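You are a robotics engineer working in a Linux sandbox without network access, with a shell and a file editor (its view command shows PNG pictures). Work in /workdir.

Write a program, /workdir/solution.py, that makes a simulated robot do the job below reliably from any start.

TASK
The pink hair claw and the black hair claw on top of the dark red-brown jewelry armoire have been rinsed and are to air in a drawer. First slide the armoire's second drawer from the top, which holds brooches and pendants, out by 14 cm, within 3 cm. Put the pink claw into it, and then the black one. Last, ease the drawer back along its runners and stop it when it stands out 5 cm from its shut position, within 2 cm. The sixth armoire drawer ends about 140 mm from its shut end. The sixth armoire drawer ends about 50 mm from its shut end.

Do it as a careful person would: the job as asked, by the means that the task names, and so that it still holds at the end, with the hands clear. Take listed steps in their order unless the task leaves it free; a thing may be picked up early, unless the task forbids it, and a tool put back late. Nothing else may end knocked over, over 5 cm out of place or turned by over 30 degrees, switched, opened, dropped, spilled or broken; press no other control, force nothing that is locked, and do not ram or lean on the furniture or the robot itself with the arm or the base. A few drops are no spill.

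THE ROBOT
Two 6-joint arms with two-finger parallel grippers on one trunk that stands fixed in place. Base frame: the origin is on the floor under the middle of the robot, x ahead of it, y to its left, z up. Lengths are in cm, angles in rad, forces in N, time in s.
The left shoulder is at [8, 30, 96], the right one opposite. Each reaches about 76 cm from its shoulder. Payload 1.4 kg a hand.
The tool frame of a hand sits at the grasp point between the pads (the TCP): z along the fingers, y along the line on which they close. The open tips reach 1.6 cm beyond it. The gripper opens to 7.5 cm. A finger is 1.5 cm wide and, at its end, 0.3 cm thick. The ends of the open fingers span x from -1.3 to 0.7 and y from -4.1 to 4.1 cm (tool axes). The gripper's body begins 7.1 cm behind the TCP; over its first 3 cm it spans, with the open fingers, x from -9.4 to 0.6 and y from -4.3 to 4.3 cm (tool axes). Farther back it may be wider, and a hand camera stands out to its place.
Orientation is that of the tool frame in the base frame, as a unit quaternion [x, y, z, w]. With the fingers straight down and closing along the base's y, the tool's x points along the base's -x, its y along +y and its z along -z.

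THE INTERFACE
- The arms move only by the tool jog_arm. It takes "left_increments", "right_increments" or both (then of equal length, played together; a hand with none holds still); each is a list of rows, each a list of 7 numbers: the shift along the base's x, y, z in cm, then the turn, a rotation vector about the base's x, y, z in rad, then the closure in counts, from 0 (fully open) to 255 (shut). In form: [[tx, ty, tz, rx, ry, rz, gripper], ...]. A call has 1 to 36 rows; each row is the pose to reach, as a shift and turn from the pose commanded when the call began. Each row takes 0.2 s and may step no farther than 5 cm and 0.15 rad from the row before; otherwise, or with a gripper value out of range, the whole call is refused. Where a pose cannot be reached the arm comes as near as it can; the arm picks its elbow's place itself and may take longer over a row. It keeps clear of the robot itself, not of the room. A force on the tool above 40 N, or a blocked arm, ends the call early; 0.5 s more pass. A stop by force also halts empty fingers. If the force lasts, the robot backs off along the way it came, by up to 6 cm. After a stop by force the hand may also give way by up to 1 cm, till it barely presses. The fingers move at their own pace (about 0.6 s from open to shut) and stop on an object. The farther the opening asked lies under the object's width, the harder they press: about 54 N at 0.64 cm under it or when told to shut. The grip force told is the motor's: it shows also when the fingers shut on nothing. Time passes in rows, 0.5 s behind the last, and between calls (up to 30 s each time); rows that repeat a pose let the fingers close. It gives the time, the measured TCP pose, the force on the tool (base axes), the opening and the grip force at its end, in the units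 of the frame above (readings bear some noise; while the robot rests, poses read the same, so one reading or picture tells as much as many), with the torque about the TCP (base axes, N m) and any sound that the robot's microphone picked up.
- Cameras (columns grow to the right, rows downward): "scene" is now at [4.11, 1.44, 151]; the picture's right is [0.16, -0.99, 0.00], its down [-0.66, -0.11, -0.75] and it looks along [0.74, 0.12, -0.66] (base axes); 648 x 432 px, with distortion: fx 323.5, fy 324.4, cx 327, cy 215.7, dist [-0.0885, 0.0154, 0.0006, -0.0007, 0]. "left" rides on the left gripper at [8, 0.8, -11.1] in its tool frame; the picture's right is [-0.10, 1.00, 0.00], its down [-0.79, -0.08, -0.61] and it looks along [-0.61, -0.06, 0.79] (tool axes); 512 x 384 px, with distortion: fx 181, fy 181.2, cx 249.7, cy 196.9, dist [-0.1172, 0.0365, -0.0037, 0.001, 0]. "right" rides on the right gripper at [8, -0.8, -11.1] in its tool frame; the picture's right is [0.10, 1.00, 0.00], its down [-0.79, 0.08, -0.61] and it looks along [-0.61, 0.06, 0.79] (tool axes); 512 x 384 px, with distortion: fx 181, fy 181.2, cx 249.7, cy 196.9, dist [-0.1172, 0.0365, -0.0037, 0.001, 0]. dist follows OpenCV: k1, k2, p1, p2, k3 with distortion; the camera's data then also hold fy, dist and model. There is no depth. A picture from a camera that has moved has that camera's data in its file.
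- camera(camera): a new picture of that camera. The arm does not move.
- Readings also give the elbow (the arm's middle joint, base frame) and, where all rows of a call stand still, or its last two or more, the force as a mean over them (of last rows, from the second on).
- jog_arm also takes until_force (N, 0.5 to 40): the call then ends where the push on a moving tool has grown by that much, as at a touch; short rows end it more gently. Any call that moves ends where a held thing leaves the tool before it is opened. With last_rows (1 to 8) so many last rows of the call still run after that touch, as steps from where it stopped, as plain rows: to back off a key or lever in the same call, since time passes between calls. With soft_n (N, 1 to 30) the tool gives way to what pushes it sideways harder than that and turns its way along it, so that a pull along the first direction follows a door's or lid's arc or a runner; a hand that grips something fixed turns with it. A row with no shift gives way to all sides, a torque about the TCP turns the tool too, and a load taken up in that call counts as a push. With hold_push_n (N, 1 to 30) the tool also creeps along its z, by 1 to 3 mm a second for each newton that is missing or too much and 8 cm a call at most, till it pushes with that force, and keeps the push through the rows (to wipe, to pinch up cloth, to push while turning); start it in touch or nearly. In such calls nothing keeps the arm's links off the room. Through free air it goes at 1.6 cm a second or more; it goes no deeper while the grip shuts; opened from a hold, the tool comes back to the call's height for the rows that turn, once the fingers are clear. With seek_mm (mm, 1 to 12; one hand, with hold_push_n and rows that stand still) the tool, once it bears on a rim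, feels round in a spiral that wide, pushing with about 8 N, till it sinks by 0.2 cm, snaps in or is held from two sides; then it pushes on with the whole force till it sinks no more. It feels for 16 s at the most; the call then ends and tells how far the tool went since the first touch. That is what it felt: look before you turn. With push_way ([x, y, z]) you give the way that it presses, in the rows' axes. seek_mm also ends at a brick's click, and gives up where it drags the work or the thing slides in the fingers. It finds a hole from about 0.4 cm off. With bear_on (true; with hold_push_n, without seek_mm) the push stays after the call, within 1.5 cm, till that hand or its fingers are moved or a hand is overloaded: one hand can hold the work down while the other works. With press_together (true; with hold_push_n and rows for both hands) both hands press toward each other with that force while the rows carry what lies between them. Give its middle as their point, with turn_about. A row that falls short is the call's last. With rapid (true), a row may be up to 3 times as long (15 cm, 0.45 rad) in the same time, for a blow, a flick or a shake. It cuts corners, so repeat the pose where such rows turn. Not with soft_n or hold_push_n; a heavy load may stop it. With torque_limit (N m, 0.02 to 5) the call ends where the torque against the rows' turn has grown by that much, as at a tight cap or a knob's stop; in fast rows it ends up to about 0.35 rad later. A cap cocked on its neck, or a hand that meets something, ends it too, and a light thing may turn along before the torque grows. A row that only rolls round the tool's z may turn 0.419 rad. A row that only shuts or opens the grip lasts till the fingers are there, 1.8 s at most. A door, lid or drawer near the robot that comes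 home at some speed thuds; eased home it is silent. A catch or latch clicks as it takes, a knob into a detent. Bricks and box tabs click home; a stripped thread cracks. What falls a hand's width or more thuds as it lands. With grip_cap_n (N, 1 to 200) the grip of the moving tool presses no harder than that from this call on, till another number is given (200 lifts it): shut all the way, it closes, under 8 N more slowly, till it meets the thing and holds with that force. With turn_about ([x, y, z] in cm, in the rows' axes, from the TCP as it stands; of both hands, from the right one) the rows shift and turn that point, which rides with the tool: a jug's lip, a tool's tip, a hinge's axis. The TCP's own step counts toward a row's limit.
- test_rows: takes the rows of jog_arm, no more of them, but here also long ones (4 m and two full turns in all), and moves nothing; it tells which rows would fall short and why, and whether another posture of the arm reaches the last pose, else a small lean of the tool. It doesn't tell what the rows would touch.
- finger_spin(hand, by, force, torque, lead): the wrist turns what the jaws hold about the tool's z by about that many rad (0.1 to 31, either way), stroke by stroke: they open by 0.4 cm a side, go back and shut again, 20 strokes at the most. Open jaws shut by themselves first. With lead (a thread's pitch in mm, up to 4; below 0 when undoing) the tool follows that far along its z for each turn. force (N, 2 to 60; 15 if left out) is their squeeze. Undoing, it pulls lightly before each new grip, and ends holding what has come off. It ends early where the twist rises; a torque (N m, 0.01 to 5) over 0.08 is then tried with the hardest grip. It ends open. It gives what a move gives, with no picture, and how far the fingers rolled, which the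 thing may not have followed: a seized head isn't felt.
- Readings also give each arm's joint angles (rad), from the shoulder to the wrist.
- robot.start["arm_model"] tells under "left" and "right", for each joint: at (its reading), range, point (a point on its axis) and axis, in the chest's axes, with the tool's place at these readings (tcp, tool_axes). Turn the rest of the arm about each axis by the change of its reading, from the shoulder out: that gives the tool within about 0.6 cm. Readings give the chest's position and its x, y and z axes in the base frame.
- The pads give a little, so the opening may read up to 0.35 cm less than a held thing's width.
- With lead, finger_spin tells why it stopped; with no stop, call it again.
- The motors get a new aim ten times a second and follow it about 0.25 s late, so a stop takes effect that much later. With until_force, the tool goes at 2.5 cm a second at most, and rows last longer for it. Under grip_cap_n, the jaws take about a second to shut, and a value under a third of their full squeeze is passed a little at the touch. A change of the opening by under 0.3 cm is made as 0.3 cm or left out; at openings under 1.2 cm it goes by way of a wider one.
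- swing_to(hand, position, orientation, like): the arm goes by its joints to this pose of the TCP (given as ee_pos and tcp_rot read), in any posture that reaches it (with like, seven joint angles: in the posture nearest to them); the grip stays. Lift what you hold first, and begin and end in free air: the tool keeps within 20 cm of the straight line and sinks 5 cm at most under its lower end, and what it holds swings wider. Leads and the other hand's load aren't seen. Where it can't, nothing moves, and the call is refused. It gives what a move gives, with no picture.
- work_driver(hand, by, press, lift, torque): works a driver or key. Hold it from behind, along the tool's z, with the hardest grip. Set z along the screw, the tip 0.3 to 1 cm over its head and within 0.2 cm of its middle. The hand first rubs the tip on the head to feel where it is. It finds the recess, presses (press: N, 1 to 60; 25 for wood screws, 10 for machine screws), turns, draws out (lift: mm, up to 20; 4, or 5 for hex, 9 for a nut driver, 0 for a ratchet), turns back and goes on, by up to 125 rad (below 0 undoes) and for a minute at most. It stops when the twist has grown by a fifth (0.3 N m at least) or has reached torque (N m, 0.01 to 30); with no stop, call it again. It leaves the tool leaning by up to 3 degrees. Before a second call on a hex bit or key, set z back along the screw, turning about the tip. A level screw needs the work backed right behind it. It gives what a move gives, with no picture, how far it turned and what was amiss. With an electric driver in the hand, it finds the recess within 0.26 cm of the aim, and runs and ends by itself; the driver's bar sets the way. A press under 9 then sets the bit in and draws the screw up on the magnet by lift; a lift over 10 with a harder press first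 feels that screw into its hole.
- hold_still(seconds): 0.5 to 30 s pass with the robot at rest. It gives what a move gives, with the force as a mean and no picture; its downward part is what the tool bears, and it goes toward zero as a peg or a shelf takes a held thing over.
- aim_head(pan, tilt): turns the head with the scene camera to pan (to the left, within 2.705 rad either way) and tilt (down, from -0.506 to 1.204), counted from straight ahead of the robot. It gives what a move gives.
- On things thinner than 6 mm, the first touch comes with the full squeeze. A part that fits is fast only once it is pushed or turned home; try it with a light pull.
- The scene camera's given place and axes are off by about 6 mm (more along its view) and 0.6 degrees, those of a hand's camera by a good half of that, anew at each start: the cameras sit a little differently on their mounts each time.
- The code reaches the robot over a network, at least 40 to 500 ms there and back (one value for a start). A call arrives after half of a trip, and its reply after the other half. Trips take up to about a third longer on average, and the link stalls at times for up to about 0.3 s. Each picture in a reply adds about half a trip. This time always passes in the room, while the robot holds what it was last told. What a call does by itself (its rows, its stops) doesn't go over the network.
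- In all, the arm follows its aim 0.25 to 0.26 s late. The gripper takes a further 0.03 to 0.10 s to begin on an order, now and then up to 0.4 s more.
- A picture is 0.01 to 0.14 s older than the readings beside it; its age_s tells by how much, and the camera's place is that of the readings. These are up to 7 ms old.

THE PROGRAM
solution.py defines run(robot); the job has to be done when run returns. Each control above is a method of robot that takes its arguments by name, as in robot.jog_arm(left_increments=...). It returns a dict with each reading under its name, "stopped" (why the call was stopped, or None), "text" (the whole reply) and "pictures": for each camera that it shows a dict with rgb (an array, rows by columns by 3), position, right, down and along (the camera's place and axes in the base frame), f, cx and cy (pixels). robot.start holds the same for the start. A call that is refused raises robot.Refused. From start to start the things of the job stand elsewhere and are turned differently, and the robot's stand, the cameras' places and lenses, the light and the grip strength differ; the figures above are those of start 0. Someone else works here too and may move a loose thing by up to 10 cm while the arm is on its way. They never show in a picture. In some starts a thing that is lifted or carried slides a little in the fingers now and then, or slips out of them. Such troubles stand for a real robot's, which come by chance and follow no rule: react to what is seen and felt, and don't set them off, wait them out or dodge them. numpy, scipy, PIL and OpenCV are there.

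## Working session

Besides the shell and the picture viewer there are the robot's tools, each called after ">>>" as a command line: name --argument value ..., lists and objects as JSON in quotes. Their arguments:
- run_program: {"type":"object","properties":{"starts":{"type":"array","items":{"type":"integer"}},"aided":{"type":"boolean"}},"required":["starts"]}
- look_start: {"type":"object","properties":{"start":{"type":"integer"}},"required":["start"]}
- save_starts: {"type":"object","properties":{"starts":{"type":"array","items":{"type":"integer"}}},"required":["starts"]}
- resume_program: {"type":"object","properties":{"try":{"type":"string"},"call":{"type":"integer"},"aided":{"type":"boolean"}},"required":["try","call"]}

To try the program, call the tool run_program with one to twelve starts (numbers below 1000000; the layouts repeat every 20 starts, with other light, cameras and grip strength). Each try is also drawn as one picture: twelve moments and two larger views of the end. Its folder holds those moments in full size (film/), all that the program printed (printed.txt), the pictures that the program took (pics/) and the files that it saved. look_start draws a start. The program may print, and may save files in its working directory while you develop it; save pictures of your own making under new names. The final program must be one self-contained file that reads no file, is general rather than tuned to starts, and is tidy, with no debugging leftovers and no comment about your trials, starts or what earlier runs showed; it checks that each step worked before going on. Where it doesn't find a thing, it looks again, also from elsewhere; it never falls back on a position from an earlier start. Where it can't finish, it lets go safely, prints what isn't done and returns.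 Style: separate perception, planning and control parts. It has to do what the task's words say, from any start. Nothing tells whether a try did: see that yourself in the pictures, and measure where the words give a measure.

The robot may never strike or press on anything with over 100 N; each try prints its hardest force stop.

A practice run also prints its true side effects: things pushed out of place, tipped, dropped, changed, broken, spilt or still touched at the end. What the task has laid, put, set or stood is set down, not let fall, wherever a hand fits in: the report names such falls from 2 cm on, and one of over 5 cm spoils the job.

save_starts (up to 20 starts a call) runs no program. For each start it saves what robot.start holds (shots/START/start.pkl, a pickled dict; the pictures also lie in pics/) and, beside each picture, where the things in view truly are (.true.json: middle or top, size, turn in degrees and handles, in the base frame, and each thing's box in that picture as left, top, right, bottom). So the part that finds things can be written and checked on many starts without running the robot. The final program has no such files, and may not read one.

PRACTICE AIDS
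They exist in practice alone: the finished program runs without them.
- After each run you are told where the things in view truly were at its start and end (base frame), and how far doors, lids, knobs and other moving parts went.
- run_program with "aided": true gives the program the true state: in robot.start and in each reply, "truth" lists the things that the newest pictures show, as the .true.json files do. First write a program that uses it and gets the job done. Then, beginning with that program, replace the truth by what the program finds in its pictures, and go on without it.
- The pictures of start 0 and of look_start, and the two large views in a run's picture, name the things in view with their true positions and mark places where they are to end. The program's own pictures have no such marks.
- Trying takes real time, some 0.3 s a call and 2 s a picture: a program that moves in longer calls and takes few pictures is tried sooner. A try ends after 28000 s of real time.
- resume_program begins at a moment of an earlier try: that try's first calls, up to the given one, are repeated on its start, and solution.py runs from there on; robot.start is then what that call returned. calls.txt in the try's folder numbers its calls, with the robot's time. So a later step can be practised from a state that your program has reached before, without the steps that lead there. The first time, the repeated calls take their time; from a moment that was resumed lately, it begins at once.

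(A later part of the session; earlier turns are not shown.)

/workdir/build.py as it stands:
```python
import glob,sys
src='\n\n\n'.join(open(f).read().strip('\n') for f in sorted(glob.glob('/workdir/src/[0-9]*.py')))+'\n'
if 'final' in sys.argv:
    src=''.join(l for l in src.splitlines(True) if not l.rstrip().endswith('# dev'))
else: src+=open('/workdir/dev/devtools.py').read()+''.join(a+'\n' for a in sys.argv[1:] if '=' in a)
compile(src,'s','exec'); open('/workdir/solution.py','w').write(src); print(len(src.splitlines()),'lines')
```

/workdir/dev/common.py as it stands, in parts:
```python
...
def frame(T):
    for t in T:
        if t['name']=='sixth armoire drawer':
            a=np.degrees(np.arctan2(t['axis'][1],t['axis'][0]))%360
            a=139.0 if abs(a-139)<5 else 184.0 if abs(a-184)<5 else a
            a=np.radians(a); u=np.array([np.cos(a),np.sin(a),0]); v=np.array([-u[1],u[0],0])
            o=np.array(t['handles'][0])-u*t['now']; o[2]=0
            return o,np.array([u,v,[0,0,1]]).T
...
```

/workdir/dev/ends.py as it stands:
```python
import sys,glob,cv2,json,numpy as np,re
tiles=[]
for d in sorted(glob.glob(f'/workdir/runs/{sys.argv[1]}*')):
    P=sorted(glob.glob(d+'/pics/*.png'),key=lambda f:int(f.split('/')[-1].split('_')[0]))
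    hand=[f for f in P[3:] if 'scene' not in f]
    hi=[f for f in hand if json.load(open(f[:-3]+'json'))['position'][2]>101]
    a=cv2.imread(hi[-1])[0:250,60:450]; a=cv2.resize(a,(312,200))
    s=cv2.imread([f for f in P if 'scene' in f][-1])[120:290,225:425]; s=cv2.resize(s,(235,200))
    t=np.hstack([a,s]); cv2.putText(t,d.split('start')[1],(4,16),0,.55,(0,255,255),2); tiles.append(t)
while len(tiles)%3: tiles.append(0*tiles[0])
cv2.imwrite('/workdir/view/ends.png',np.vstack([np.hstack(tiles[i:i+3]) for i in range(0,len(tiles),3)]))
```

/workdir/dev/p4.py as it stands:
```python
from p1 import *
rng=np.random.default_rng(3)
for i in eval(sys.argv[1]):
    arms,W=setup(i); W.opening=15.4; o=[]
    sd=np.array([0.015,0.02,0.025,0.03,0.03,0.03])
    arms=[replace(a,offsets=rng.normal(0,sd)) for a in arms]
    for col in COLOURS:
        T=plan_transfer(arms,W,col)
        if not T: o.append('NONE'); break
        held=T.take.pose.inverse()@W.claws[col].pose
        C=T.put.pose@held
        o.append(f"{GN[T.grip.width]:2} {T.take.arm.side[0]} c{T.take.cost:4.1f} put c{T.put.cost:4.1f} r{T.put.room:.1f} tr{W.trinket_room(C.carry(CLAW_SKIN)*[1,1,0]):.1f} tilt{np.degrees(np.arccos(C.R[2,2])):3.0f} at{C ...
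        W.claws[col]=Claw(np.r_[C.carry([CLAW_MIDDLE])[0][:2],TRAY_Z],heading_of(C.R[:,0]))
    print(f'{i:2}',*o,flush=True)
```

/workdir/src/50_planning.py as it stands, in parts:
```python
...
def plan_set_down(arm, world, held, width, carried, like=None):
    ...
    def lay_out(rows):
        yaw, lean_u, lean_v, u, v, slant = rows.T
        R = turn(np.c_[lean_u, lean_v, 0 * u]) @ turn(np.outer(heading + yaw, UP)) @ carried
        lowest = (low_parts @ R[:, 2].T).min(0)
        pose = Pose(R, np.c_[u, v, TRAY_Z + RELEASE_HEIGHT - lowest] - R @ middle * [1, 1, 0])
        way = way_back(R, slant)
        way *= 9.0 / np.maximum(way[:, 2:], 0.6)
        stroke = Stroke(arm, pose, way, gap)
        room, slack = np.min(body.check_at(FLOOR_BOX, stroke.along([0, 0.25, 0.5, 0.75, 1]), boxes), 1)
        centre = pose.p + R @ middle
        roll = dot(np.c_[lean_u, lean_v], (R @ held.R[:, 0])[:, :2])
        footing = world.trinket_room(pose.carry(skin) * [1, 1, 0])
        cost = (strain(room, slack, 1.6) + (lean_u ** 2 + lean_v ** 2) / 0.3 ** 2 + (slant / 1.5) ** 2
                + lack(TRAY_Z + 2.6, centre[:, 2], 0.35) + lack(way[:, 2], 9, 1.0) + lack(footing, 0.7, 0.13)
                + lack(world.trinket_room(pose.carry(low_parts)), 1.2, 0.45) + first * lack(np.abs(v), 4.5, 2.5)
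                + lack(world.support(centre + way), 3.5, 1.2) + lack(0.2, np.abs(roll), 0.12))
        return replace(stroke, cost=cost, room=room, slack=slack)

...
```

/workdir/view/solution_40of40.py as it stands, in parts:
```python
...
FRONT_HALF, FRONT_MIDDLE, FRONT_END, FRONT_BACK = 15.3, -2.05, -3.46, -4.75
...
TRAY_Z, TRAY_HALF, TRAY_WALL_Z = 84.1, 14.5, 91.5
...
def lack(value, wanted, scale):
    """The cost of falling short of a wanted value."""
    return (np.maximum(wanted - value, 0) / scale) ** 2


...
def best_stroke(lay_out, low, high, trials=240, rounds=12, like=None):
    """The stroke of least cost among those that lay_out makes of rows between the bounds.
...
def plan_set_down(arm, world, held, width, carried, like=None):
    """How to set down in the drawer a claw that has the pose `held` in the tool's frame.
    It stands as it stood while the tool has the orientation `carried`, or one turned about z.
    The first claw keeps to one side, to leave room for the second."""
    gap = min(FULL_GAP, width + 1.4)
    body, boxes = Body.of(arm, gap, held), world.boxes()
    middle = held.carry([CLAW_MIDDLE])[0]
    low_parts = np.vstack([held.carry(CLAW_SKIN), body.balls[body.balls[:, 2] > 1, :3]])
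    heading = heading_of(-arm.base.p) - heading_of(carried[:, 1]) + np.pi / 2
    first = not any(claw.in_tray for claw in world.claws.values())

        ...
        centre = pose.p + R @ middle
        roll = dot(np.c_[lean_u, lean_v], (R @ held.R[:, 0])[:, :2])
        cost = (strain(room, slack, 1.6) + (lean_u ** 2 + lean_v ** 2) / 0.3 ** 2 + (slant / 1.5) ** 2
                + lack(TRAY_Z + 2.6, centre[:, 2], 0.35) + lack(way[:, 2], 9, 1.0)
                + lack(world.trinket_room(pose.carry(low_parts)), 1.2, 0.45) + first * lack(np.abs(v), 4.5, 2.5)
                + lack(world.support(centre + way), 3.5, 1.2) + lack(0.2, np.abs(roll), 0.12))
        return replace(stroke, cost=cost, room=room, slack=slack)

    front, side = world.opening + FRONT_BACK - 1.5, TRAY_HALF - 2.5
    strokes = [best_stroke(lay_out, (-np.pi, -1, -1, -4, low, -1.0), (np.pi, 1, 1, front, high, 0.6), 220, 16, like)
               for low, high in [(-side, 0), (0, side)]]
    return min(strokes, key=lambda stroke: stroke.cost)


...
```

```bash
cd /workdir/dev && python3 - <<'E'
from sub import *
import inspect
print(inspect.getsource(sub))
E
cd /workdir && python3 - <<'E'
p='src/50_planning.py'; s=open(p).read()
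s=s.replace("lack(footing, 0.7, 0.13)","lack(footing, 0.7, 0.2)")
old=s[s.index("    front, side = world.opening + FRONT_BACK - 1.5, TRAY_HALF - 2.5\n"):s.index("    return min(strokes, key=lambda stroke: stroke.cost)")]
new='''    front, lanes = world.opening + FRONT_BACK - 1.5, np.linspace(2.5 - TRAY_HALF, TRAY_HALF - 2.5, 5)
    strokes = [best_stroke(lay_out, (-np.pi, -1, -1, -4, low, -1.0), (np.pi, 1, 1, front, high, 0.6), 260, 20, like)
               for low, high in zip(lanes, lanes[1:])]
'''
s=s.replace(old,new)
s=s.replace('''    """How to set down in the drawer a claw that has the pose `held` in the tool's frame.
''','''    """How to set down in the drawer, between the trinkets, a claw that has the pose `held` in the tool's frame.
''')
open(p,'w').write(s)
E
diff -r src src_v4; python3 build.py; cd dev; export OMP_NUM_THREADS=1 OPENBLAS_NUM_THREADS=1; (python3 p4.py "range(0,10)" > /tmp/a.log 2>&1 &  python3 p4.py "range(10,20)" > /tmp/b.log 2>&1; wait); cat /tmp/a.log /tmp/b.log; cd ..; python3 build.py final; python3 dev/lint.py; awk 'length>120' solution.py; diff solution.py view/solution_40of40.py
```

```text
def sub(f,a,b,n=1):
    f='/workdir/src/'+f
    s=open(f).read(); assert s.count(a)>=1,(f,a); assert n==0 or s.count(a)==n,(f,a,s.count(a)); open(f,'w').write(s.replace(a,b))

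diff -r src/50_planning.py src_v4/50_planning.py
262c262
<     """How to set down in the drawer, between the trinkets, a claw that has the pose `held` in the tool's frame.
---
>     """How to set down in the drawer a claw that has the pose `held` in the tool's frame.
267,268c267,268
<     middle, skin = held.carry([CLAW_MIDDLE])[0], held.carry(CLAW_SKIN)
<     low_parts = np.vstack([skin, body.balls[body.balls[:, 2] > 1, :3]])
---
>     middle = held.carry([CLAW_MIDDLE])[0]
>     low_parts = np.vstack([held.carry(CLAW_SKIN), body.balls[body.balls[:, 2] > 1, :3]])
283d282
<         footing = world.trinket_room(pose.carry(skin) * [1, 1, 0])
285c284
<                 + lack(TRAY_Z + 2.6, centre[:, 2], 0.35) + lack(way[:, 2], 9, 1.0) + lack(footing, 0.7, 0.2)
---
>                 + lack(TRAY_Z + 2.6, centre[:, 2], 0.35) + lack(way[:, 2], 9, 1.0)
290,292c289,291
<     front, lanes = world.opening + FRONT_BACK - 1.5, np.linspace(2.5 - TRAY_HALF, TRAY_HALF - 2.5, 5)
<     strokes = [best_stroke(lay_out, (-np.pi, -1, -1, -4, low, -1.0), (np.pi, 1, 1, front, high, 0.6), 260, 20, like)
<                for low, high in zip(lanes, lanes[1:])]
---
>     front, side = world.opening + FRONT_BACK - 1.5, TRAY_HALF - 2.5
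>     strokes = [best_stroke(lay_out, (-np.pi, -1, -1, -4, low, -1.0), (np.pi, 1, 1, front, high, 0.6), 220, 16, like)
>                for low, high in [(-side, 0), (0, side)]]
1841 lines
 0 W  l c 2.5 put c 2.1 r1.3 tr1.0 tilt 18 at[ 3. -5.] | L  r c 2.0 put c 5.3 r1.0 tr0.7 tilt 23 at[3. 3.] |
 1 L  l c 3.4 put c 8.2 r0.8 tr1.0 tilt 26 at[ 3. -5.] | L  l c 4.4 put c10.7 r0.4 tr0.8 tilt 20 at[3. 4.] |
 2 W  l c 5.2 put c 8.1 r1.1 tr0.7 tilt 31 at[ 3. -6.] | W  r c 3.4 put c 3.4 r1.1 tr0.8 tilt 17 at[1. 6.] |
 3 W  r c10.2 put c 1.3 r1.3 tr1.0 tilt 13 at[2. 4.] | L  r c 1.9 put c 4.4 r0.8 tr0.7 tilt 16 at[ 2. -5.] |
 4 wW r c22.1 put c 0.3 r1.4 tr1.2 tilt  5 at[1. 4.] | L  r c 2.0 put c 8.4 r0.6 tr0.6 tilt 20 at[ 2. -8.] |
 5 L  r c 6.2 put c 2.4 r1.2 tr1.1 tilt 14 at[ 2. -3.] | L  r c 1.9 put c 8.8 r0.5 tr0.7 tilt 16 at[1. 9.] |
 6 L  r c 4.8 put c 2.4 r1.1 tr1.1 tilt 14 at[ 2. -3.] | W  r c 1.5 put c 4.7 r1.0 tr0.7 tilt 20 at[1. 5.] |
 7 W  l c 2.1 put c 1.4 r1.3 tr1.1 tilt 15 at[ 3. -5.] | L  l c 2.5 put c 4.0 r1.0 tr0.8 tilt 20 at[3. 4.] |
 8 L  r c 5.1 put c 2.4 r1.0 tr0.9 tilt 11 at[2. 4.] | W  r c 1.2 put c 4.2 r1.2 tr0.7 tilt 23 at[ 1. -5.] |
 9 W  r c21.2 put c 9.6 r0.9 tr1.2 tilt 32 at[ 2. -4.] | L  r c 2.1 put c 6.8 r0.8 tr0.6 tilt 22 at[3. 3.] |
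10 W  l c 1.9 put c 1.3 r1.2 tr1.0 tilt 13 at[ 3. -5.] | W  l c 2.4 put c 2.5 r1.2 tr1.1 tilt 19 at[2. 4.] |
11 W  r c 2.2 put c 2.4 r1.2 tr1.1 tilt 17 at[3. 4.] | L  r c 2.5 put c 4.1 r0.9 tr0.7 tilt 17 at[ 3. -5.] |
12 L  r c 1.7 put c 2.7 r1.1 tr0.8 tilt 15 at[2. 4.] | W  r c 2.4 put c 6.1 r1.0 tr0.6 tilt 22 at[  0. -10.] |
13 L  r c 1.6 put c 5.2 r0.9 tr0.9 tilt 23 at[ 2. -5.] | W  r c 2.2 put c 4.1 r0.8 tr1.1 tilt 16 at[2. 3.] |
14 W  r c 4.0 put c 7.0 r1.0 tr0.7 tilt 27 at[1. 6.] | L  r c 4.9 put c 2.3 r1.0 tr1.1 tilt 13 at[ 2. -5.] |
15 W  r c 2.8 put c 3.1 r1.2 tr0.7 tilt 21 at[3. 4.] | W  r c 2.2 put c 7.5 r0.5 tr0.7 tilt 17 at[ 2. -5.] |
16 W  l c 2.4 put c 2.3 r1.2 tr1.1 tilt 18 at[3. 4.] | L  l c 1.8 put c 3.3 r1.0 tr0.8 tilt 17 at[ 2. -5.] |
17 L  r c 4.2 put c 7.9 r0.4 tr1.2 tilt 14 at[2. 4.] | L  r c 1.9 put c 6.1 r0.7 tr0.7 tilt 19 at[ 2. -7.] |
18 L  l c 1.9 put c 3.9 r1.1 tr0.7 tilt 19 at[ 3. -4.] | W  l c 2.8 put c 3.1 r1.2 tr0.8 tilt 21 at[3. 4.] |
19 L  l c 2.3 put c 3.4 r1.0 tr0.8 tilt 17 at[2. 4.] | W  l c 3.7 put c 5.9 r1.1 tr0.7 tilt 26 at[ 3. -5.] |
1762 lines
once: ['__getitem__', '__matmul__']
undefined set()
blank4 [] trailing 0
1203c1203
<     """How to set down in the drawer, between the trinkets, a claw that has the pose `held` in the tool's frame.
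---
>     """How to set down in the drawer a claw that has the pose `held` in the tool's frame.
1208,1209c1208,1209
<     middle, skin = held.carry([CLAW_MIDDLE])[0], held.carry(CLAW_SKIN)
<     low_parts = np.vstack([skin, body.balls[body.balls[:, 2] > 1, :3]])
---
>     middle = held.carry([CLAW_MIDDLE])[0]
>     low_parts = np.vstack([held.carry(CLAW_SKIN), body.balls[body.balls[:, 2] > 1, :3]])
1224d1223
<         footing = world.trinket_room(pose.carry(skin) * [1, 1, 0])
1226c1225
<                 + lack(TRAY_Z + 2.6, centre[:, 2], 0.35) + lack(way[:, 2], 9, 1.0) + lack(footing, 0.7, 0.2)
---
>                 + lack(TRAY_Z + 2.6, centre[:, 2], 0.35) + lack(way[:, 2], 9, 1.0)
1231,1233c1230,1232
<     front, lanes = world.opening + FRONT_BACK - 1.5, np.linspace(2.5 - TRAY_HALF, TRAY_HALF - 2.5, 5)
<     strokes = [best_stroke(lay_out, (-np.pi, -1, -1, -4, low, -1.0), (np.pi, 1, 1, front, high, 0.6), 260, 20, like)
<                for low, high in zip(lanes, lanes[1:])]
---
>     front, side = world.opening + FRONT_BACK - 1.5, TRAY_HALF - 2.5
>     strokes = [best_stroke(lay_out, (-np.pi, -1, -1, -4, low, -1.0), (np.pi, 1, 1, front, high, 0.6), 220, 16, like)
>                for low, high in [(-side, 0), (0, side)]]
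```

>>> run_program --starts '[4011,4034,4055,4063,4088,4109,4121,4144,4165,4197]'

```text
start 4011: the program ran to its end; ended at 275 s after 85 calls; force stops 0; side effects: none; picture: runs/032_start4011/film.png
truly, at the start (base frame, cm): sixth armoire drawer middle [60.1, -26.8, 86.4], slid to 0.0 (shut 0.0, open 20.0); hair claw middle [61.0, -12.9, 105.2], turned 5.0 degrees; hair claw middle [50.6, -22.1, 105.2], turned -138.0 degrees; scrunchie middle [45.4, 34.6, 73.6]; round hairbrush middle [58.6, 30.7, 79.2], turned -135.0 degrees; witch hazel bottle cap middle [58.6, 37.3, 82.2], turned -105.0 degrees; face wash tube middle [58.3, 23.3, 81.7], turned -105.0 degrees; witch hazel bottle middle [58.6, 37.3, 77.5], turned -105.0 degrees; black hair claw jaw middle [49.4, -20.8, 104.4], turned to -0.0 degrees (shut 0.0, open 45.0); shower caddy middle [63.1, 29.0, 80.7], turned -93.0 degrees; blue lotion bottle pump middle [67.9, 29.2, 86.8], slid to -0.0 (shut 0.0, open 1.2); green bubble bath bottle flip top middle [67.5, 21.8, 83.0], turned to -0.0 degrees (shut 0.0, open 150.0); micellar water bottle cap middle [68.5, 36.2, 83.6], turned -105.0 degrees; lotion bottle middle [67.9, 28.8, 78.3], turned -93.0 degrees; bubble bath bottle middle [67.6, 21.8, 77.5], turned -93.0 degrees; micellar water bottle middle [68.5, 36.2, 78.3], turned -105.0 degrees
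truly, at the end (base frame, cm): sixth armoire drawer middle [56.2, -23.4, 86.4], slid to 5.17 (shut 0.0, open 20.0); hair claw middle [52.9, -26.4, 86.2], turned -39.0 degrees; hair claw middle [59.2, -21.2, 86.2], turned -149.0 degrees; scrunchie middle [19.1, -70.4, 104.1]; cologne bottle cap middle [61.1, -47.3, 116.6], turned -127.0 degrees; cologne bottle middle [61.1, -47.3, 110.0], turned -127.0 degrees; brooch middle [48.1, -28.3, 84.5], turned 91.0 degrees; armoire lid middle [64.3, -30.7, 102.2], turned to -0.0 degrees (shut 0.0, open 88.0); pink hair claw jaw middle [51.8, -27.7, 85.4], turned to -0.0 degrees (shut 0.0, open 45.0); back scrubber middle [28.3, -82.7, 114.5], turned -125.0 degrees
truly, parts that move: sixth armoire drawer slides from 0 (shut) to 200 (open) mm: 0 at the start, 0 to 154.6 on the way, 51.7 at the end; black hair claw jaw turns from 0 (shut) to 45 (open) degrees: -0 at the start, -0 to -0 on the way, -0 at the end; blue lotion bottle pump slides from 0 (shut) to 12 (open) mm: -0 at the start, -0 to -0 on the way, -0 at the end; green bubble bath bottle flip top turns from 0 (shut) to 150 (open) degrees: -0 at the start, -0 to -0 on the way, -0 at the end; top armoire drawer slides from 0 (shut) to 200 (open) mm: 0 at the start, 0 to 0 on the way, 0 at the end; fifth armoire drawer slides from 0 (shut) to 200 (open) mm: 0 at the start, 0 to 0 on the way, 0 at the end; pink hair claw jaw turns from 0 (shut) to 45 (open) degrees: -0 at the start, -0 to -0 on the way, -0 at the end; fourth armoire drawer slides from 0 (shut) to 200 (open) mm: 0 at the start, 0 to 0 on the way, 0 at the end

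start 4034: the program ran to its end; ended at 274 s after 91 calls; force stops 0; side effects: none; picture: runs/032_start4034/film.png
truly, at the start (base frame, cm): sixth armoire drawer middle [60.1, -19.7, 86.4], slid to 0.0 (shut 0.0, open 20.0); hair claw middle [66.3, -5.4, 105.2], turned 167.0 degrees; hair claw middle [62.1, -21.0, 105.2], turned 58.0 degrees; scrunchie middle [45.4, 41.7, 73.6]; face wash tube middle [58.3, 30.3, 81.7], turned -105.0 degrees; round hairbrush middle [58.6, 37.7, 79.2], turned -135.0 degrees; shower caddy middle [63.1, 36.1, 80.7], turned -93.0 degrees; green bubble bath bottle flip top middle [67.5, 28.9, 83.0], turned to -0.0 degrees (shut 0.0, open 150.0); glass dish middle [24.5, -57.5, 68.7], turned -135.0 degrees; blue lotion bottle pump middle [67.9, 36.3, 86.8], slid to -0.0 (shut 0.0, open 1.2); bubble bath bottle middle [67.6, 28.8, 77.5], turned -93.0 degrees; lotion bottle middle [67.9, 35.8, 78.3], turned -93.0 degrees; deodorant stick middle [15.1, -61.6, 74.7], turned -143.0 degrees; micellar water bottle cap middle [68.5, 43.3, 83.6], turned -105.0 degrees; micellar water bottle middle [68.5, 43.3, 78.3], turned -105.0 degrees; armoire side door middle [53.1, -40.3, 62.3], turned to 0.0 degrees (shut 0.0, open 95.0)
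truly, at the end (base frame, cm): sixth armoire drawer middle [56.3, -16.4, 86.4], slid to 5.08 (shut 0.0, open 20.0); hair claw middle [52.9, -21.1, 86.2], turned 142.0 degrees; hair claw middle [59.2, -11.7, 86.2], turned 39.0 degrees; scrunchie middle [19.1, -63.3, 104.1]; cologne bottle cap middle [61.1, -40.3, 116.6], turned -127.0 degrees; back scrubber middle [28.3, -75.7, 114.5], turned -125.0 degrees; cologne bottle middle [61.1, -40.3, 110.0], turned -127.0 degrees; toothpaste tube middle [22.6, -79.9, 110.2], turned -135.0 degrees; deodorant stick cap middle [15.1, -61.6, 82.1], turned -143.0 degrees; hot line valve middle [64.0, -54.4, 126.4], turned to 90.0 degrees (shut 0.0, open 90.0); brooch middle [48.2, -21.3, 84.5], turned 91.0 degrees
truly, parts that move: sixth armoire drawer slides from 0 (shut) to 200 (open) mm: 0 at the start, 0 to 155.1 on the way, 50.8 at the end; green bubble bath bottle flip top turns from 0 (shut) to 150 (open) degrees: -0 at the start, -0 to -0 on the way, -0 at the end; blue lotion bottle pump slides from 0 (shut) to 12 (open) mm: -0 at the start, -0 to -0 on the way, -0 at the end; armoire side door turns from 0 (shut) to 95 (open) degrees: 0 at the start, 0 to 0 on the way, 0 at the end; top armoire drawer slides from 0 (shut) to 200 (open) mm: 0 at the start, 0 to 0 on the way, 0 at the end; fifth armoire drawer slides from 0 (shut) to 200 (open) mm: 0 at the start, 0 to 0 on the way, 0 at the end; armoire lid turns from 0 (shut) to 88 (open) degrees: -0 at the start, -0 to -0 on the way, -0 at the end; black hair claw jaw turns from 0 (shut) to 45 (open) degrees: -0 at the start, -0 to -0 on the way, -0 at the end

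start 4055: the program ran to its end; ended at 252 s after 87 calls; force stops 0; side effects: none; picture: runs/032_start4055/film.png
truly, at the start (base frame, cm): sixth armoire drawer middle [67.2, -33.9, 86.4], slid to 0.0 (shut 0.0, open 20.0); hair claw middle [63.5, -30.3, 105.2], turned 139.0 degrees; hair claw middle [62.1, -41.2, 105.2], turned -3.0 degrees; scrunchie middle [52.4, 27.5, 73.6]; witch hazel bottle cap middle [65.6, 30.2, 82.2], turned -105.0 degrees; round hairbrush middle [65.7, 23.6, 79.2], turned -135.0 degrees; witch hazel bottle middle [65.6, 30.2, 77.5], turned -105.0 degrees; face wash tube middle [65.4, 16.2, 81.7], turned -105.0 degrees; shower caddy middle [70.2, 21.9, 80.7], turned -93.0 degrees; micellar water bottle cap middle [75.6, 29.2, 83.6], turned -105.0 degrees; blue lotion bottle pump middle [75.0, 22.1, 86.8], slid to -0.0 (shut 0.0, open 1.2); black hair claw jaw middle [62.0, -42.9, 104.4], turned to -0.0 degrees (shut 0.0, open 45.0); micellar water bottle middle [75.6, 29.2, 78.3], turned -105.0 degrees; pink hair claw jaw middle [64.6, -29.1, 104.4], turned to -0.0 degrees (shut 0.0, open 45.0); lotion bottle middle [75.0, 21.7, 78.3], turned -93.0 degrees; top armoire drawer middle [68.0, -34.5, 93.9], slid to 0.0 (shut 0.0, open 20.0)
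truly, at the end (base frame, cm): sixth armoire drawer middle [63.3, -30.5, 86.4], slid to 5.15 (shut 0.0, open 20.0); hair claw middle [62.7, -32.8, 86.2], turned -146.0 degrees; hair claw middle [71.1, -23.2, 86.2], turned 25.0 degrees; scrunchie middle [26.2, -77.4, 104.1]
truly, parts that move: sixth armoire drawer slides from 0 (shut) to 200 (open) mm: 0 at the start, 0 to 153.8 on the way, 51.5 at the end; blue lotion bottle pump slides from 0 (shut) to 12 (open) mm: -0 at the start, -0 to -0 on the way, -0 at the end; black hair claw jaw turns from 0 (shut) to 45 (open) degrees: -0 at the start, -0 to -0 on the way, -0 at the end; pink hair claw jaw turns from 0 (shut) to 45 (open) degrees: -0 at the start, -0 to -0 on the way, -0 at the end; top armoire drawer slides from 0 (shut) to 200 (open) mm: 0 at the start, 0 to 0 on the way, 0 at the end; fifth armoire drawer slides from 0 (shut) to 200 (open) mm: 0 at the start, 0 to 0 on the way, 0 at the end; fourth armoire drawer slides from 0 (shut) to 200 (open) mm: 0 at the start, 0 to 0 on the way, 0 at the end; armoire lid turns from 0 (shut) to 88 (open) degrees: -0 at the start, -0 to -0 on the way, -0 at the end

start 4063: the program ran to its end; ended at 268 s after 89 calls; force stops 0; side effects: none; picture: runs/032_start4063/film.png
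truly, at the start (base frame, cm): sixth armoire drawer middle [60.1, -26.8, 86.4], slid to 0.0 (shut 0.0, open 20.0); hair claw middle [65.4, -15.8, 105.2], turned 38.0 degrees; hair claw middle [59.7, -24.0, 105.2], turned 113.0 degrees; scrunchie middle [45.4, 34.6, 73.6]; round hairbrush middle [58.6, 30.7, 79.2], turned -135.0 degrees; face wash tube middle [58.3, 23.3, 81.7], turned -105.0 degrees; witch hazel bottle middle [58.6, 37.3, 77.5], turned -105.0 degrees; shower caddy middle [63.1, 29.0, 80.7], turned -93.0 degrees; blue lotion bottle pump middle [67.9, 29.2, 86.8], slid to -0.0 (shut 0.0, open 1.2); green bubble bath bottle flip top middle [67.5, 21.8, 83.0], turned to -0.0 degrees (shut 0.0, open 150.0); micellar water bottle cap middle [68.5, 36.2, 83.6], turned -105.0 degrees; lotion bottle middle [67.9, 28.8, 78.3], turned -93.0 degrees; bubble bath bottle middle [67.6, 21.8, 77.5], turned -93.0 degrees; top armoire drawer middle [60.9, -27.5, 93.9], slid to 0.0 (shut 0.0, open 20.0); micellar water bottle middle [68.5, 36.2, 78.3], turned -105.0 degrees; fifth armoire drawer middle [60.0, -26.7, 77.0], slid to 0.0 (shut 0.0, open 20.0)
truly, at the end (base frame, cm): sixth armoire drawer middle [56.2, -23.4, 86.4], slid to 5.15 (shut 0.0, open 20.0); hair claw middle [61.0, -19.7, 86.2], turned -44.0 degrees; hair claw middle [52.6, -28.3, 86.2], turned 139.0 degrees; scrunchie middle [19.1, -70.4, 104.1]; cologne bottle cap middle [61.1, -47.3, 116.6], turned -127.0 degrees; cologne bottle middle [61.1, -47.3, 110.0], turned -127.0 degrees; brooch middle [48.2, -28.3, 84.5], turned 91.0 degrees; armoire lid middle [64.3, -30.7, 102.2], turned to -0.0 degrees (shut 0.0, open 88.0); black hair claw jaw middle [53.7, -27.0, 85.4], turned to -0.0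 degrees (shut 0.0, open 45.0); top armoire drawer middle [60.9, -27.5, 93.9], slid to 0.0 (shut 0.0, open 20.0); back scrubber middle [28.3, -82.7, 114.5], turned -125.0 degrees
truly, parts that move: sixth armoire drawer slides from 0 (shut) to 200 (open) mm: 0 at the start, 0 to 154.9 on the way, 51.5 at the end; blue lotion bottle pump slides from 0 (shut) to 12 (open) mm: -0 at the start, -0 to -0 on the way, -0 at the end; green bubble bath bottle flip top turns from 0 (shut) to 150 (open) degrees: -0 at the start, -0 to -0 on the way, -0 at the end; top armoire drawer slides from 0 (shut) to 200 (open) mm: 0 at the start, 0 to 0 on the way, 0 at the end; fifth armoire drawer slides from 0 (shut) to 200 (open) mm: 0 at the start, 0 to 0 on the way, 0 at the end; black hair claw jaw turns from 0 (shut) to 45 (open) degrees: -0 at the start, -0 to -0 on the way, -0 at the end; fourth armoire drawer slides from 0 (shut) to 200 (open) mm: 0 at the start, 0 to 0 on the way, 0 at the end; armoire lid turns from 0 (shut) to 88 (open) degrees: -0 at the start, -0 to -0 on the way, -0 at the end

start 4088: the program ran to its end; ended at 280 s after 84 calls; force stops 0; side effects: none; picture: runs/032_start4088/film.png
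truly, at the start (base frame, cm): sixth armoire drawer middle [60.1, -19.7, 86.4], slid to 0.0 (shut 0.0, open 20.0); hair claw middle [61.3, -9.7, 105.2], turned -33.0 degrees; hair claw middle [44.7, -31.2, 105.2], turned -168.0 degrees; scrunchie middle [45.4, 41.7, 73.6]; face wash tube middle [58.3, 30.3, 81.7], turned -105.0 degrees; round hairbrush middle [58.6, 37.7, 79.2], turned -135.0 degrees; black hair claw jaw middle [44.3, -29.5, 104.4], turned to -0.0 degrees (shut 0.0, open 45.0); shower caddy middle [63.1, 36.1, 80.7], turned -93.0 degrees; green bubble bath bottle flip top middle [67.5, 28.9, 83.0], turned to -0.0 degrees (shut 0.0, open 150.0); glass dish middle [24.5, -57.5, 68.7], turned -135.0 degrees; blue lotion bottle pump middle [67.9, 36.3, 86.8], slid to -0.0 (shut 0.0, open 1.2); bubble bath bottle middle [67.6, 28.8, 77.5], turned -93.0 degrees; lotion bottle middle [67.9, 35.8, 78.3], turned -93.0 degrees; deodorant stick middle [15.1, -61.6, 74.7], turned -143.0 degrees; scrunchie middle [19.1, -63.3, 104.1]; micellar water bottle cap middle [68.5, 43.3, 83.6], turned -105.0 degrees
truly, at the end (base frame, cm): sixth armoire drawer middle [56.3, -16.4, 86.4], slid to 5.05 (shut 0.0, open 20.0); hair claw middle [51.0, -20.7, 86.2], turned 136.0 degrees; scrunchie middle [19.1, -63.3, 104.1]; cologne bottle cap middle [61.1, -40.3, 116.6], turned -127.0 degrees; back scrubber middle [28.3, -75.7, 114.5], turned -125.0 degrees; cologne bottle middle [61.1, -40.3, 110.0], turned -127.0 degrees; toothpaste tube middle [22.6, -79.9, 110.2], turned -135.0 degrees; deodorant stick cap middle [15.1, -61.6, 82.1], turned -143.0 degrees; hot line valve middle [64.0, -54.4, 126.4], turned to 90.0 degrees (shut 0.0, open 90.0); woven basket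 middle [21.9, -83.4, 111.6], turned -135.0 degrees
truly, parts that move: sixth armoire drawer slides from 0 (shut) to 200 (open) mm: 0 at the start, 0 to 152.5 on the way, 50.5 at the end; black hair claw jaw turns from 0 (shut) to 45 (open) degrees: -0 at the start, -0 to -0 on the way, -0 at the end; green bubble bath bottle flip top turns from 0 (shut) to 150 (open) degrees: -0 at the start, -0 to -0 on the way, -0 at the end; blue lotion bottle pump slides from 0 (shut) to 12 (open) mm: -0 at the start, -0 to -0 on the way, -0 at the end; armoire side door turns from 0 (shut) to 95 (open) degrees: 0 at the start, 0 to 0 on the way, 0 at the end; top armoire drawer slides from 0 (shut) to 200 (open) mm: 0 at the start, 0 to 0 on the way, 0 at the end; fifth armoire drawer slides from 0 (shut) to 200 (open) mm: 0 at the start, 0 to 0 on the way, 0 at the end; armoire lid turns from 0 (shut) to 88 (open) degrees: -0 at the start, -0 to -0 on the way, -0 at the end

start 4109: the program ran to its end; ended at 352 s after 115 calls; force stops 0; side effects: none; picture: runs/032_start4109/film.png
truly, at the start (base frame, cm): sixth armoire drawer middle [67.2, -26.8, 86.4], slid to 0.0 (shut 0.0, open 20.0); hair claw middle [75.0, -17.2, 105.2], turned -31.0 degrees; hair claw middle [64.4, -20.8, 105.2], turned -84.0 degrees; scrunchie middle [52.4, 34.6, 73.6]; round hairbrush middle [65.7, 30.7, 79.2], turned -135.0 degrees; witch hazel bottle cap middle [65.6, 37.3, 82.2], turned -105.0 degrees; face wash tube middle [65.4, 23.3, 81.7], turned -105.0 degrees; witch hazel bottle middle [65.6, 37.3, 77.5], turned -105.0 degrees; shower caddy middle [70.2, 29.0, 80.7], turned -93.0 degrees; blue lotion bottle pump middle [75.0, 29.2, 86.8], slid to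 -0.0 (shut 0.0, open 1.2); green bubble bath bottle flip top middle [74.6, 21.8, 83.0], turned to -0.0 degrees (shut 0.0, open 150.0); micellar water bottle cap middle [75.6, 36.2, 83.6], turned -105.0 degrees; black hair claw jaw middle [62.7, -20.9, 104.4], turned to -0.0 degrees (shut 0.0, open 45.0); lotion bottle middle [75.0, 28.8, 78.3], turned -93.0 degrees; bubble bath bottle middle [74.6, 21.8, 77.5], turned -93.0 degrees; top armoire drawer middle [68.0, -27.5, 93.9], slid to 0.0 (shut 0.0, open 20.0)
truly, at the end (base frame, cm): sixth armoire drawer middle [63.2, -23.3, 86.4], slid to 5.28 (shut 0.0, open 20.0); hair claw middle [59.2, -27.2, 86.2], turned 40.0 degrees; hair claw middle [66.9, -20.5, 86.2], turned -145.0 degrees; scrunchie middle [26.2, -70.4, 104.1]; scrunchie middle [19.6, -79.4, 103.6]
truly, parts that move: sixth armoire drawer slides from 0 (shut) to 200 (open) mm: 0 at the start, 0 to 153.1 on the way, 52.8 at the end; blue lotion bottle pump slides from 0 (shut) to 12 (open) mm: -0 at the start, -0 to -0 on the way, -0 at the end; green bubble bath bottle flip top turns from 0 (shut) to 150 (open) degrees: -0 at the start, -0 to -0 on the way, -0 at the end; black hair claw jaw turns from 0 (shut) to 45 (open) degrees: -0 at the start, -0 to -0 on the way, -0 at the end; top armoire drawer slides from 0 (shut) to 200 (open) mm: 0 at the start, 0 to 0 on the way, 0 at the end; fifth armoire drawer slides from 0 (shut) to 200 (open) mm: 0 at the start, 0 to 0 on the way, 0 at the end; fourth armoire drawer slides from 0 (shut) to 200 (open) mm: 0 at the start, 0 to 0 on the way, 0 at the end; armoire lid turns from 0 (shut) to 88 (open) degrees: -0 at the start, -0 to -0 on the way, -0 at the end

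start 4121: the program ran to its end; ended at 288 s after 97 calls; force stops 0; side effects: none; picture: runs/032_start4121/film.png
truly, at the start (base frame, cm): sixth armoire drawer middle [76.4, 18.5, 86.4], slid to 0.0 (shut 0.0, open 20.0); hair claw middle [71.6, 21.4, 105.2], turned 89.0 degrees; hair claw middle [68.6, 5.7, 105.2], turned 94.0 degrees; face wash tube middle [39.8, 52.7, 81.7], turned -60.0 degrees; round hairbrush middle [34.8, 58.1, 79.2], turned -90.0 degrees; green bubble bath bottle flip top middle [47.3, 58.1, 83.0], turned to -0.0 degrees (shut 0.0, open 150.0); scrunchie middle [22.6, 51.5, 73.6]; bubble bath bottle middle [47.4, 58.2, 77.5], turned -48.0 degrees; shower caddy middle [39.1, 60.2, 80.7], turned -48.0 degrees; witch hazel bottle cap middle [30.0, 62.8, 82.2], turned -60.0 degrees; witch hazel bottle middle [30.0, 62.8, 77.5], turned -60.0 degrees; deodorant stick cap middle [74.2, -42.9, 82.1], turned -98.0 degrees; pink hair claw jaw middle [73.3, 21.4, 104.4], turned to -0.0 degrees (shut 0.0, open 45.0); hair roller middle [38.9, 43.7, 52.7], turned -90.0 degrees; top armoire drawer middle [77.5, 18.6, 93.9], slid to 0.0 (shut 0.0, open 20.0); deodorant stick middle [74.2, -42.9, 74.7], turned -98.0 degrees
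truly, at the end (base frame, cm): sixth armoire drawer middle [71.2, 18.2, 86.4], slid to 5.28 (shut 0.0, open 20.0); hair claw middle [70.3, 13.4, 86.2], turned 114.0 degrees; hair claw middle [71.9, 24.8, 86.2], turned 31.0 degrees; round hairbrush middle [34.8, 58.1, 79.2], turned -90.0 degrees; face wash tube middle [39.8, 52.7, 81.7], turned -60.0 degrees; witch hazel bottle cap middle [30.0, 62.8, 82.2], turned -60.0 degrees; scrunchie middle [22.6, 51.5, 73.6]; green bubble bath bottle flip top middle [47.3, 58.1, 83.0], turned to -0.0 degrees (shut 0.0, open 150.0)
truly, parts that move: sixth armoire drawer slides from 0 (shut) to 200 (open) mm: 0 at the start, 0 to 153.5 on the way, 52.8 at the end; green bubble bath bottle flip top turns from 0 (shut) to 150 (open) degrees: -0 at the start, -0 to -0 on the way, -0 at the end; pink hair claw jaw turns from 0 (shut) to 45 (open) degrees: -0 at the start, -0 to 0.1 on the way, -0 at the end; top armoire drawer slides from 0 (shut) to 200 (open) mm: 0 at the start, 0 to 0 on the way, 0 at the end; blue lotion bottle pump slides from 0 (shut) to 12 (open) mm: -0 at the start, -0 to -0 on the way, -0 at the end; fifth armoire drawer slides from 0 (shut) to 200 (open) mm: 0 at the start, 0 to 0 on the way, 0 at the end; black hair claw jaw turns from 0 (shut) to 45 (open) degrees: -0 at the start, -0 to -0 on the way, -0 at the end; fourth armoire drawer slides from 0 (shut) to 200 (open) mm: 0 at the start, 0 to 0 on the way, 0 at the end

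start 4144: the program ran to its end; ended at 269 s after 91 calls; force stops 0; side effects: none; picture: runs/032_start4144/film.png
truly, at the start (base frame, cm): sixth armoire drawer middle [67.2, -33.9, 86.4], slid to 0.0 (shut 0.0, open 20.0); hair claw middle [69.6, -35.9, 105.2], turned 22.0 degrees; hair claw middle [61.6, -34.6, 105.2], turned -119.0 degrees; scrunchie middle [52.4, 27.5, 73.6]; witch hazel bottle cap middle [65.6, 30.2, 82.2], turned -105.0 degrees; round hairbrush middle [65.7, 23.6, 79.2], turned -135.0 degrees; witch hazel bottle middle [65.6, 30.2, 77.5], turned -105.0 degrees; face wash tube middle [65.4, 16.2, 81.7], turned -105.0 degrees; shower caddy middle [70.2, 21.9, 80.7], turned -93.0 degrees; black hair claw jaw middle [60.1, -33.8, 104.4], turned to -0.0 degrees (shut 0.0, open 45.0); blue lotion bottle pump middle [75.0, 22.1, 86.8], slid to -0.0 (shut 0.0, open 1.2); micellar water bottle cap middle [75.6, 29.2, 83.6], turned -105.0 degrees; micellar water bottle middle [75.6, 29.2, 78.3], turned -105.0 degrees; lotion bottle middle [75.0, 21.7, 78.3], turned -93.0 degrees; top armoire drawer middle [68.0, -34.5, 93.9], slid to 0.0 (shut 0.0, open 20.0); green bubble bath bottle flip top middle [74.6, 14.7, 83.0], turned to -0.0 degrees (shut 0.0, open 150.0)
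truly, at the end (base frame, cm): sixth armoire drawer middle [63.3, -30.5, 86.4], slid to 5.1 (shut 0.0, open 20.0); hair claw middle [68.1, -26.4, 86.2], turned -39.0 degrees; hair claw middle [58.1, -29.7, 86.2], turned -120.0 degrees; scrunchie middle [26.2, -77.4, 104.1]
truly, parts that move: sixth armoire drawer slides from 0 (shut) to 200 (open) mm: 0 at the start, 0 to 151.7 on the way, 51 at the end; black hair claw jaw turns from 0 (shut) to 45 (open) degrees: -0 at the start, -0 to -0 on the way, -0 at the end; blue lotion bottle pump slides from 0 (shut) to 12 (open) mm: -0 at the start, -0 to -0 on the way, -0 at the end; top armoire drawer slides from 0 (shut) to 200 (open) mm: 0 at the start, 0 to 0 on the way, 0 at the end; green bubble bath bottle flip top turns from 0 (shut) to 150 (open) degrees: -0 at the start, -0 to -0 on the way, -0 at the end; fifth armoire drawer slides from 0 (shut) to 200 (open) mm: 0 at the start, 0 to 0 on the way, 0 at the end; fourth armoire drawer slides from 0 (shut) to 200 (open) mm: 0 at the start, 0 to 0 on the way, 0 at the end; pink hair claw jaw turns from 0 (shut) to 45 (open) degrees: -0 at the start, -0 to 45 on the way, -0 at the end

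start 4165: the program ran to its end; ended at 250 s after 84 calls; force stops 0; side effects: none; picture: runs/032_start4165/film.png
truly, at the start (base frame, cm): sixth armoire drawer middle [60.1, -26.8, 86.4], slid to 0.0 (shut 0.0, open 20.0); hair claw middle [64.5, -17.5, 105.2], turned 127.0 degrees; hair claw middle [56.7, -38.0, 105.2], turned -135.0 degrees; scrunchie middle [45.4, 34.6, 73.6]; round hairbrush middle [58.6, 30.7, 79.2], turned -135.0 degrees; witch hazel bottle cap middle [58.6, 37.3, 82.2], turned -105.0 degrees; face wash tube middle [58.3, 23.3, 81.7], turned -105.0 degrees; witch hazel bottle middle [58.6, 37.3, 77.5], turned -105.0 degrees; shower caddy middle [63.1, 29.0, 80.7], turned -93.0 degrees; blue lotion bottle pump middle [67.9, 29.2, 86.8], slid to -0.0 (shut 0.0, open 1.2); green bubble bath bottle flip top middle [67.5, 21.8, 83.0], turned to -0.0 degrees (shut 0.0, open 150.0); micellar water bottle cap middle [68.5, 36.2, 83.6], turned -105.0 degrees; lotion bottle middle [67.9, 28.8, 78.3], turned -93.0 degrees; bubble bath bottle middle [67.6, 21.8, 77.5], turned -93.0 degrees; micellar water bottle middle [68.5, 36.2, 78.3], turned -105.0 degrees; top armoire drawer middle [60.9, -27.5, 93.9], slid to 0.0 (shut 0.0, open 20.0)
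truly, at the end (base frame, cm): sixth armoire drawer middle [56.1, -23.3, 86.4], slid to 5.26 (shut 0.0, open 20.0); hair claw middle [53.4, -24.7, 86.2], turned 33.0 degrees; hair claw middle [59.8, -20.2, 86.2], turned -147.0 degrees; scrunchie middle [19.1, -70.4, 104.1]; cologne bottle cap middle [61.1, -47.3, 116.6], turned -127.0 degrees; cologne bottle middle [61.1, -47.3, 110.0], turned -127.0 degrees; brooch middle [48.1, -28.3, 84.5], turned 91.0 degrees; armoire lid middle [64.3, -30.7, 102.2], turned to -0.0 degrees (shut 0.0, open 88.0); back scrubber middle [28.3, -82.7, 114.5], turned -125.0 degrees; top armoire drawer middle [60.9, -27.5, 93.9], slid to 0.0 (shut 0.0, open 20.0)
truly, parts that move: sixth armoire drawer slides from 0 (shut) to 200 (open) mm: 0 at the start, 0 to 153.7 on the way, 52.6 at the end; blue lotion bottle pump slides from 0 (shut) to 12 (open) mm: -0 at the start, -0 to -0 on the way, -0 at the end; green bubble bath bottle flip top turns from 0 (shut) to 150 (open) degrees: -0 at the start, -0 to -0 on the way, -0 at the end; top armoire drawer slides from 0 (shut) to 200 (open) mm: 0 at the start, 0 to 0 on the way, 0 at the end; fifth armoire drawer slides from 0 (shut) to 200 (open) mm: 0 at the start, 0 to 0 on the way, 0 at the end; black hair claw jaw turns from 0 (shut) to 45 (open) degrees: -0 at the start, -0 to -0 on the way, -0 at the end; fourth armoire drawer slides from 0 (shut) to 200 (open) mm: 0 at the start, 0 to 0 on the way, 0 at the end; armoire lid turns from 0 (shut) to 88 (open) degrees: -0 at the start, -0 to -0 on the way, -0 at the end

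start 4197: the program ran to its end; ended at 257 s after 94 calls; force stops 0; side effects: none; picture: runs/032_start4197/film.png
truly, at the start (base frame, cm): sixth armoire drawer middle [70.7, -23.3, 86.4], slid to 0.0 (shut 0.0, open 20.0); hair claw middle [72.4, -10.7, 105.2], turned -74.0 degrees; hair claw middle [61.5, -33.5, 105.2], turned -110.0 degrees; scrunchie middle [56.0, 38.1, 73.6]; face wash tube middle [68.9, 26.8, 81.7], turned -105.0 degrees; round hairbrush middle [69.2, 34.2, 79.2], turned -135.0 degrees; witch hazel bottle cap middle [69.2, 40.8, 82.2], turned -105.0 degrees; witch hazel bottle middle [69.2, 40.8, 77.5], turned -105.0 degrees; black hair claw jaw middle [59.9, -32.9, 104.4], turned to -0.0 degrees (shut 0.0, open 45.0); shower caddy middle [73.7, 32.6, 80.7], turned -93.0 degrees; glass dish middle [35.1, -61.0, 68.7], turned -135.0 degrees; deodorant stick middle [25.7, -65.1, 74.7], turned -143.0 degrees; blue lotion bottle pump middle [78.6, 32.7, 86.8], slid to -0.0 (shut 0.0, open 1.2); green bubble bath bottle flip top middle [78.1, 25.3, 83.0], turned to -0.0 degrees (shut 0.0, open 150.0); scrunchie middle [29.7, -66.8, 104.1]; bubble bath bottle middle [78.2, 25.3, 77.5], turned -93.0 degrees
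truly, at the end (base frame, cm): sixth armoire drawer middle [66.9, -19.9, 86.4], slid to 5.07 (shut 0.0, open 20.0); hair claw middle [65.0, -23.8, 86.2], turned -131.0 degrees; hair claw middle [70.1, -17.2, 86.2], turned -146.0 degrees; scrunchie middle [29.7, -66.8, 104.1]; scrunchie middle [23.1, -75.9, 103.6]; back scrubber middle [38.9, -79.2, 114.5], turned -125.0 degrees; deodorant stick cap middle [25.7, -65.1, 82.1], turned -143.0 degrees
truly, parts that move: sixth armoire drawer slides from 0 (shut) to 200 (open) mm: 0 at the start, 0 to 154.9 on the way, 50.7 at the end; black hair claw jaw turns from 0 (shut) to 45 (open) degrees: -0 at the start, -0 to -0 on the way, -0 at the end; blue lotion bottle pump slides from 0 (shut) to 12 (open) mm: -0 at the start, -0 to -0 on the way, -0 at the end; green bubble bath bottle flip top turns from 0 (shut) to 150 (open) degrees: -0 at the start, -0 to -0 on the way, -0 at the end; top armoire drawer slides from 0 (shut) to 200 (open) mm: 0 at the start, 0 to 0 on the way, 0 at the end; fifth armoire drawer slides from 0 (shut) to 200 (open) mm: 0 at the start, 0 to 0 on the way, 0 at the end; armoire side door turns from 0 (shut) to 95 (open) degrees: 0 at the start, 0 to 0 on the way, 0 at the end; pink hair claw jaw turns from 0 (shut) to 45 (open) degrees: -0 at the start, -0 to -0 on the way, -0 at the end
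```

```bash
cd /workdir && for d in runs/032_*; do echo -n "$(basename $d):$(wc -c < $d/printed.txt):$(ls $d/pics/*scene.png | wc -l) "; done; python3 dev/ends.py 032; cat > dev/sheet.py <<'E'
import cv2,glob,numpy as np,os,sys
fs=sorted(glob.glob(f'/workdir/runs/{sys.argv[1]}/pics/*.png'))[int(sys.argv[2]):int(sys.argv[3])]
ims=[]
for f in fs:
    im=cv2.imread(f)
    if 'scene' in f: im=im[60:300,170:490]
    im=cv2.resize(im,(320,240)); cv2.putText(im,os.path.basename(f)[:-4],(3,16),0,0.55,(0,255,255),2); ims.append(im)
while len(ims)%5: ims.append(np.zeros_like(ims[0]))
cv2.imwrite('/workdir/view/tmp.png',np.vstack([np.hstack(ims[i:i+5]) for i in range(0,len(ims),5)]))
E
python3 dev/sheet.py 032_start4109 8 18
```

```text
032_start4011:0:6 032_start4034:0:6 032_start4055:0:6 032_start4063:0:6 032_start4088:0:6 032_start4109:0:8 032_start4121:0:6 032_start4144:0:6 032_start4165:0:6 032_start4197:0:6 
```

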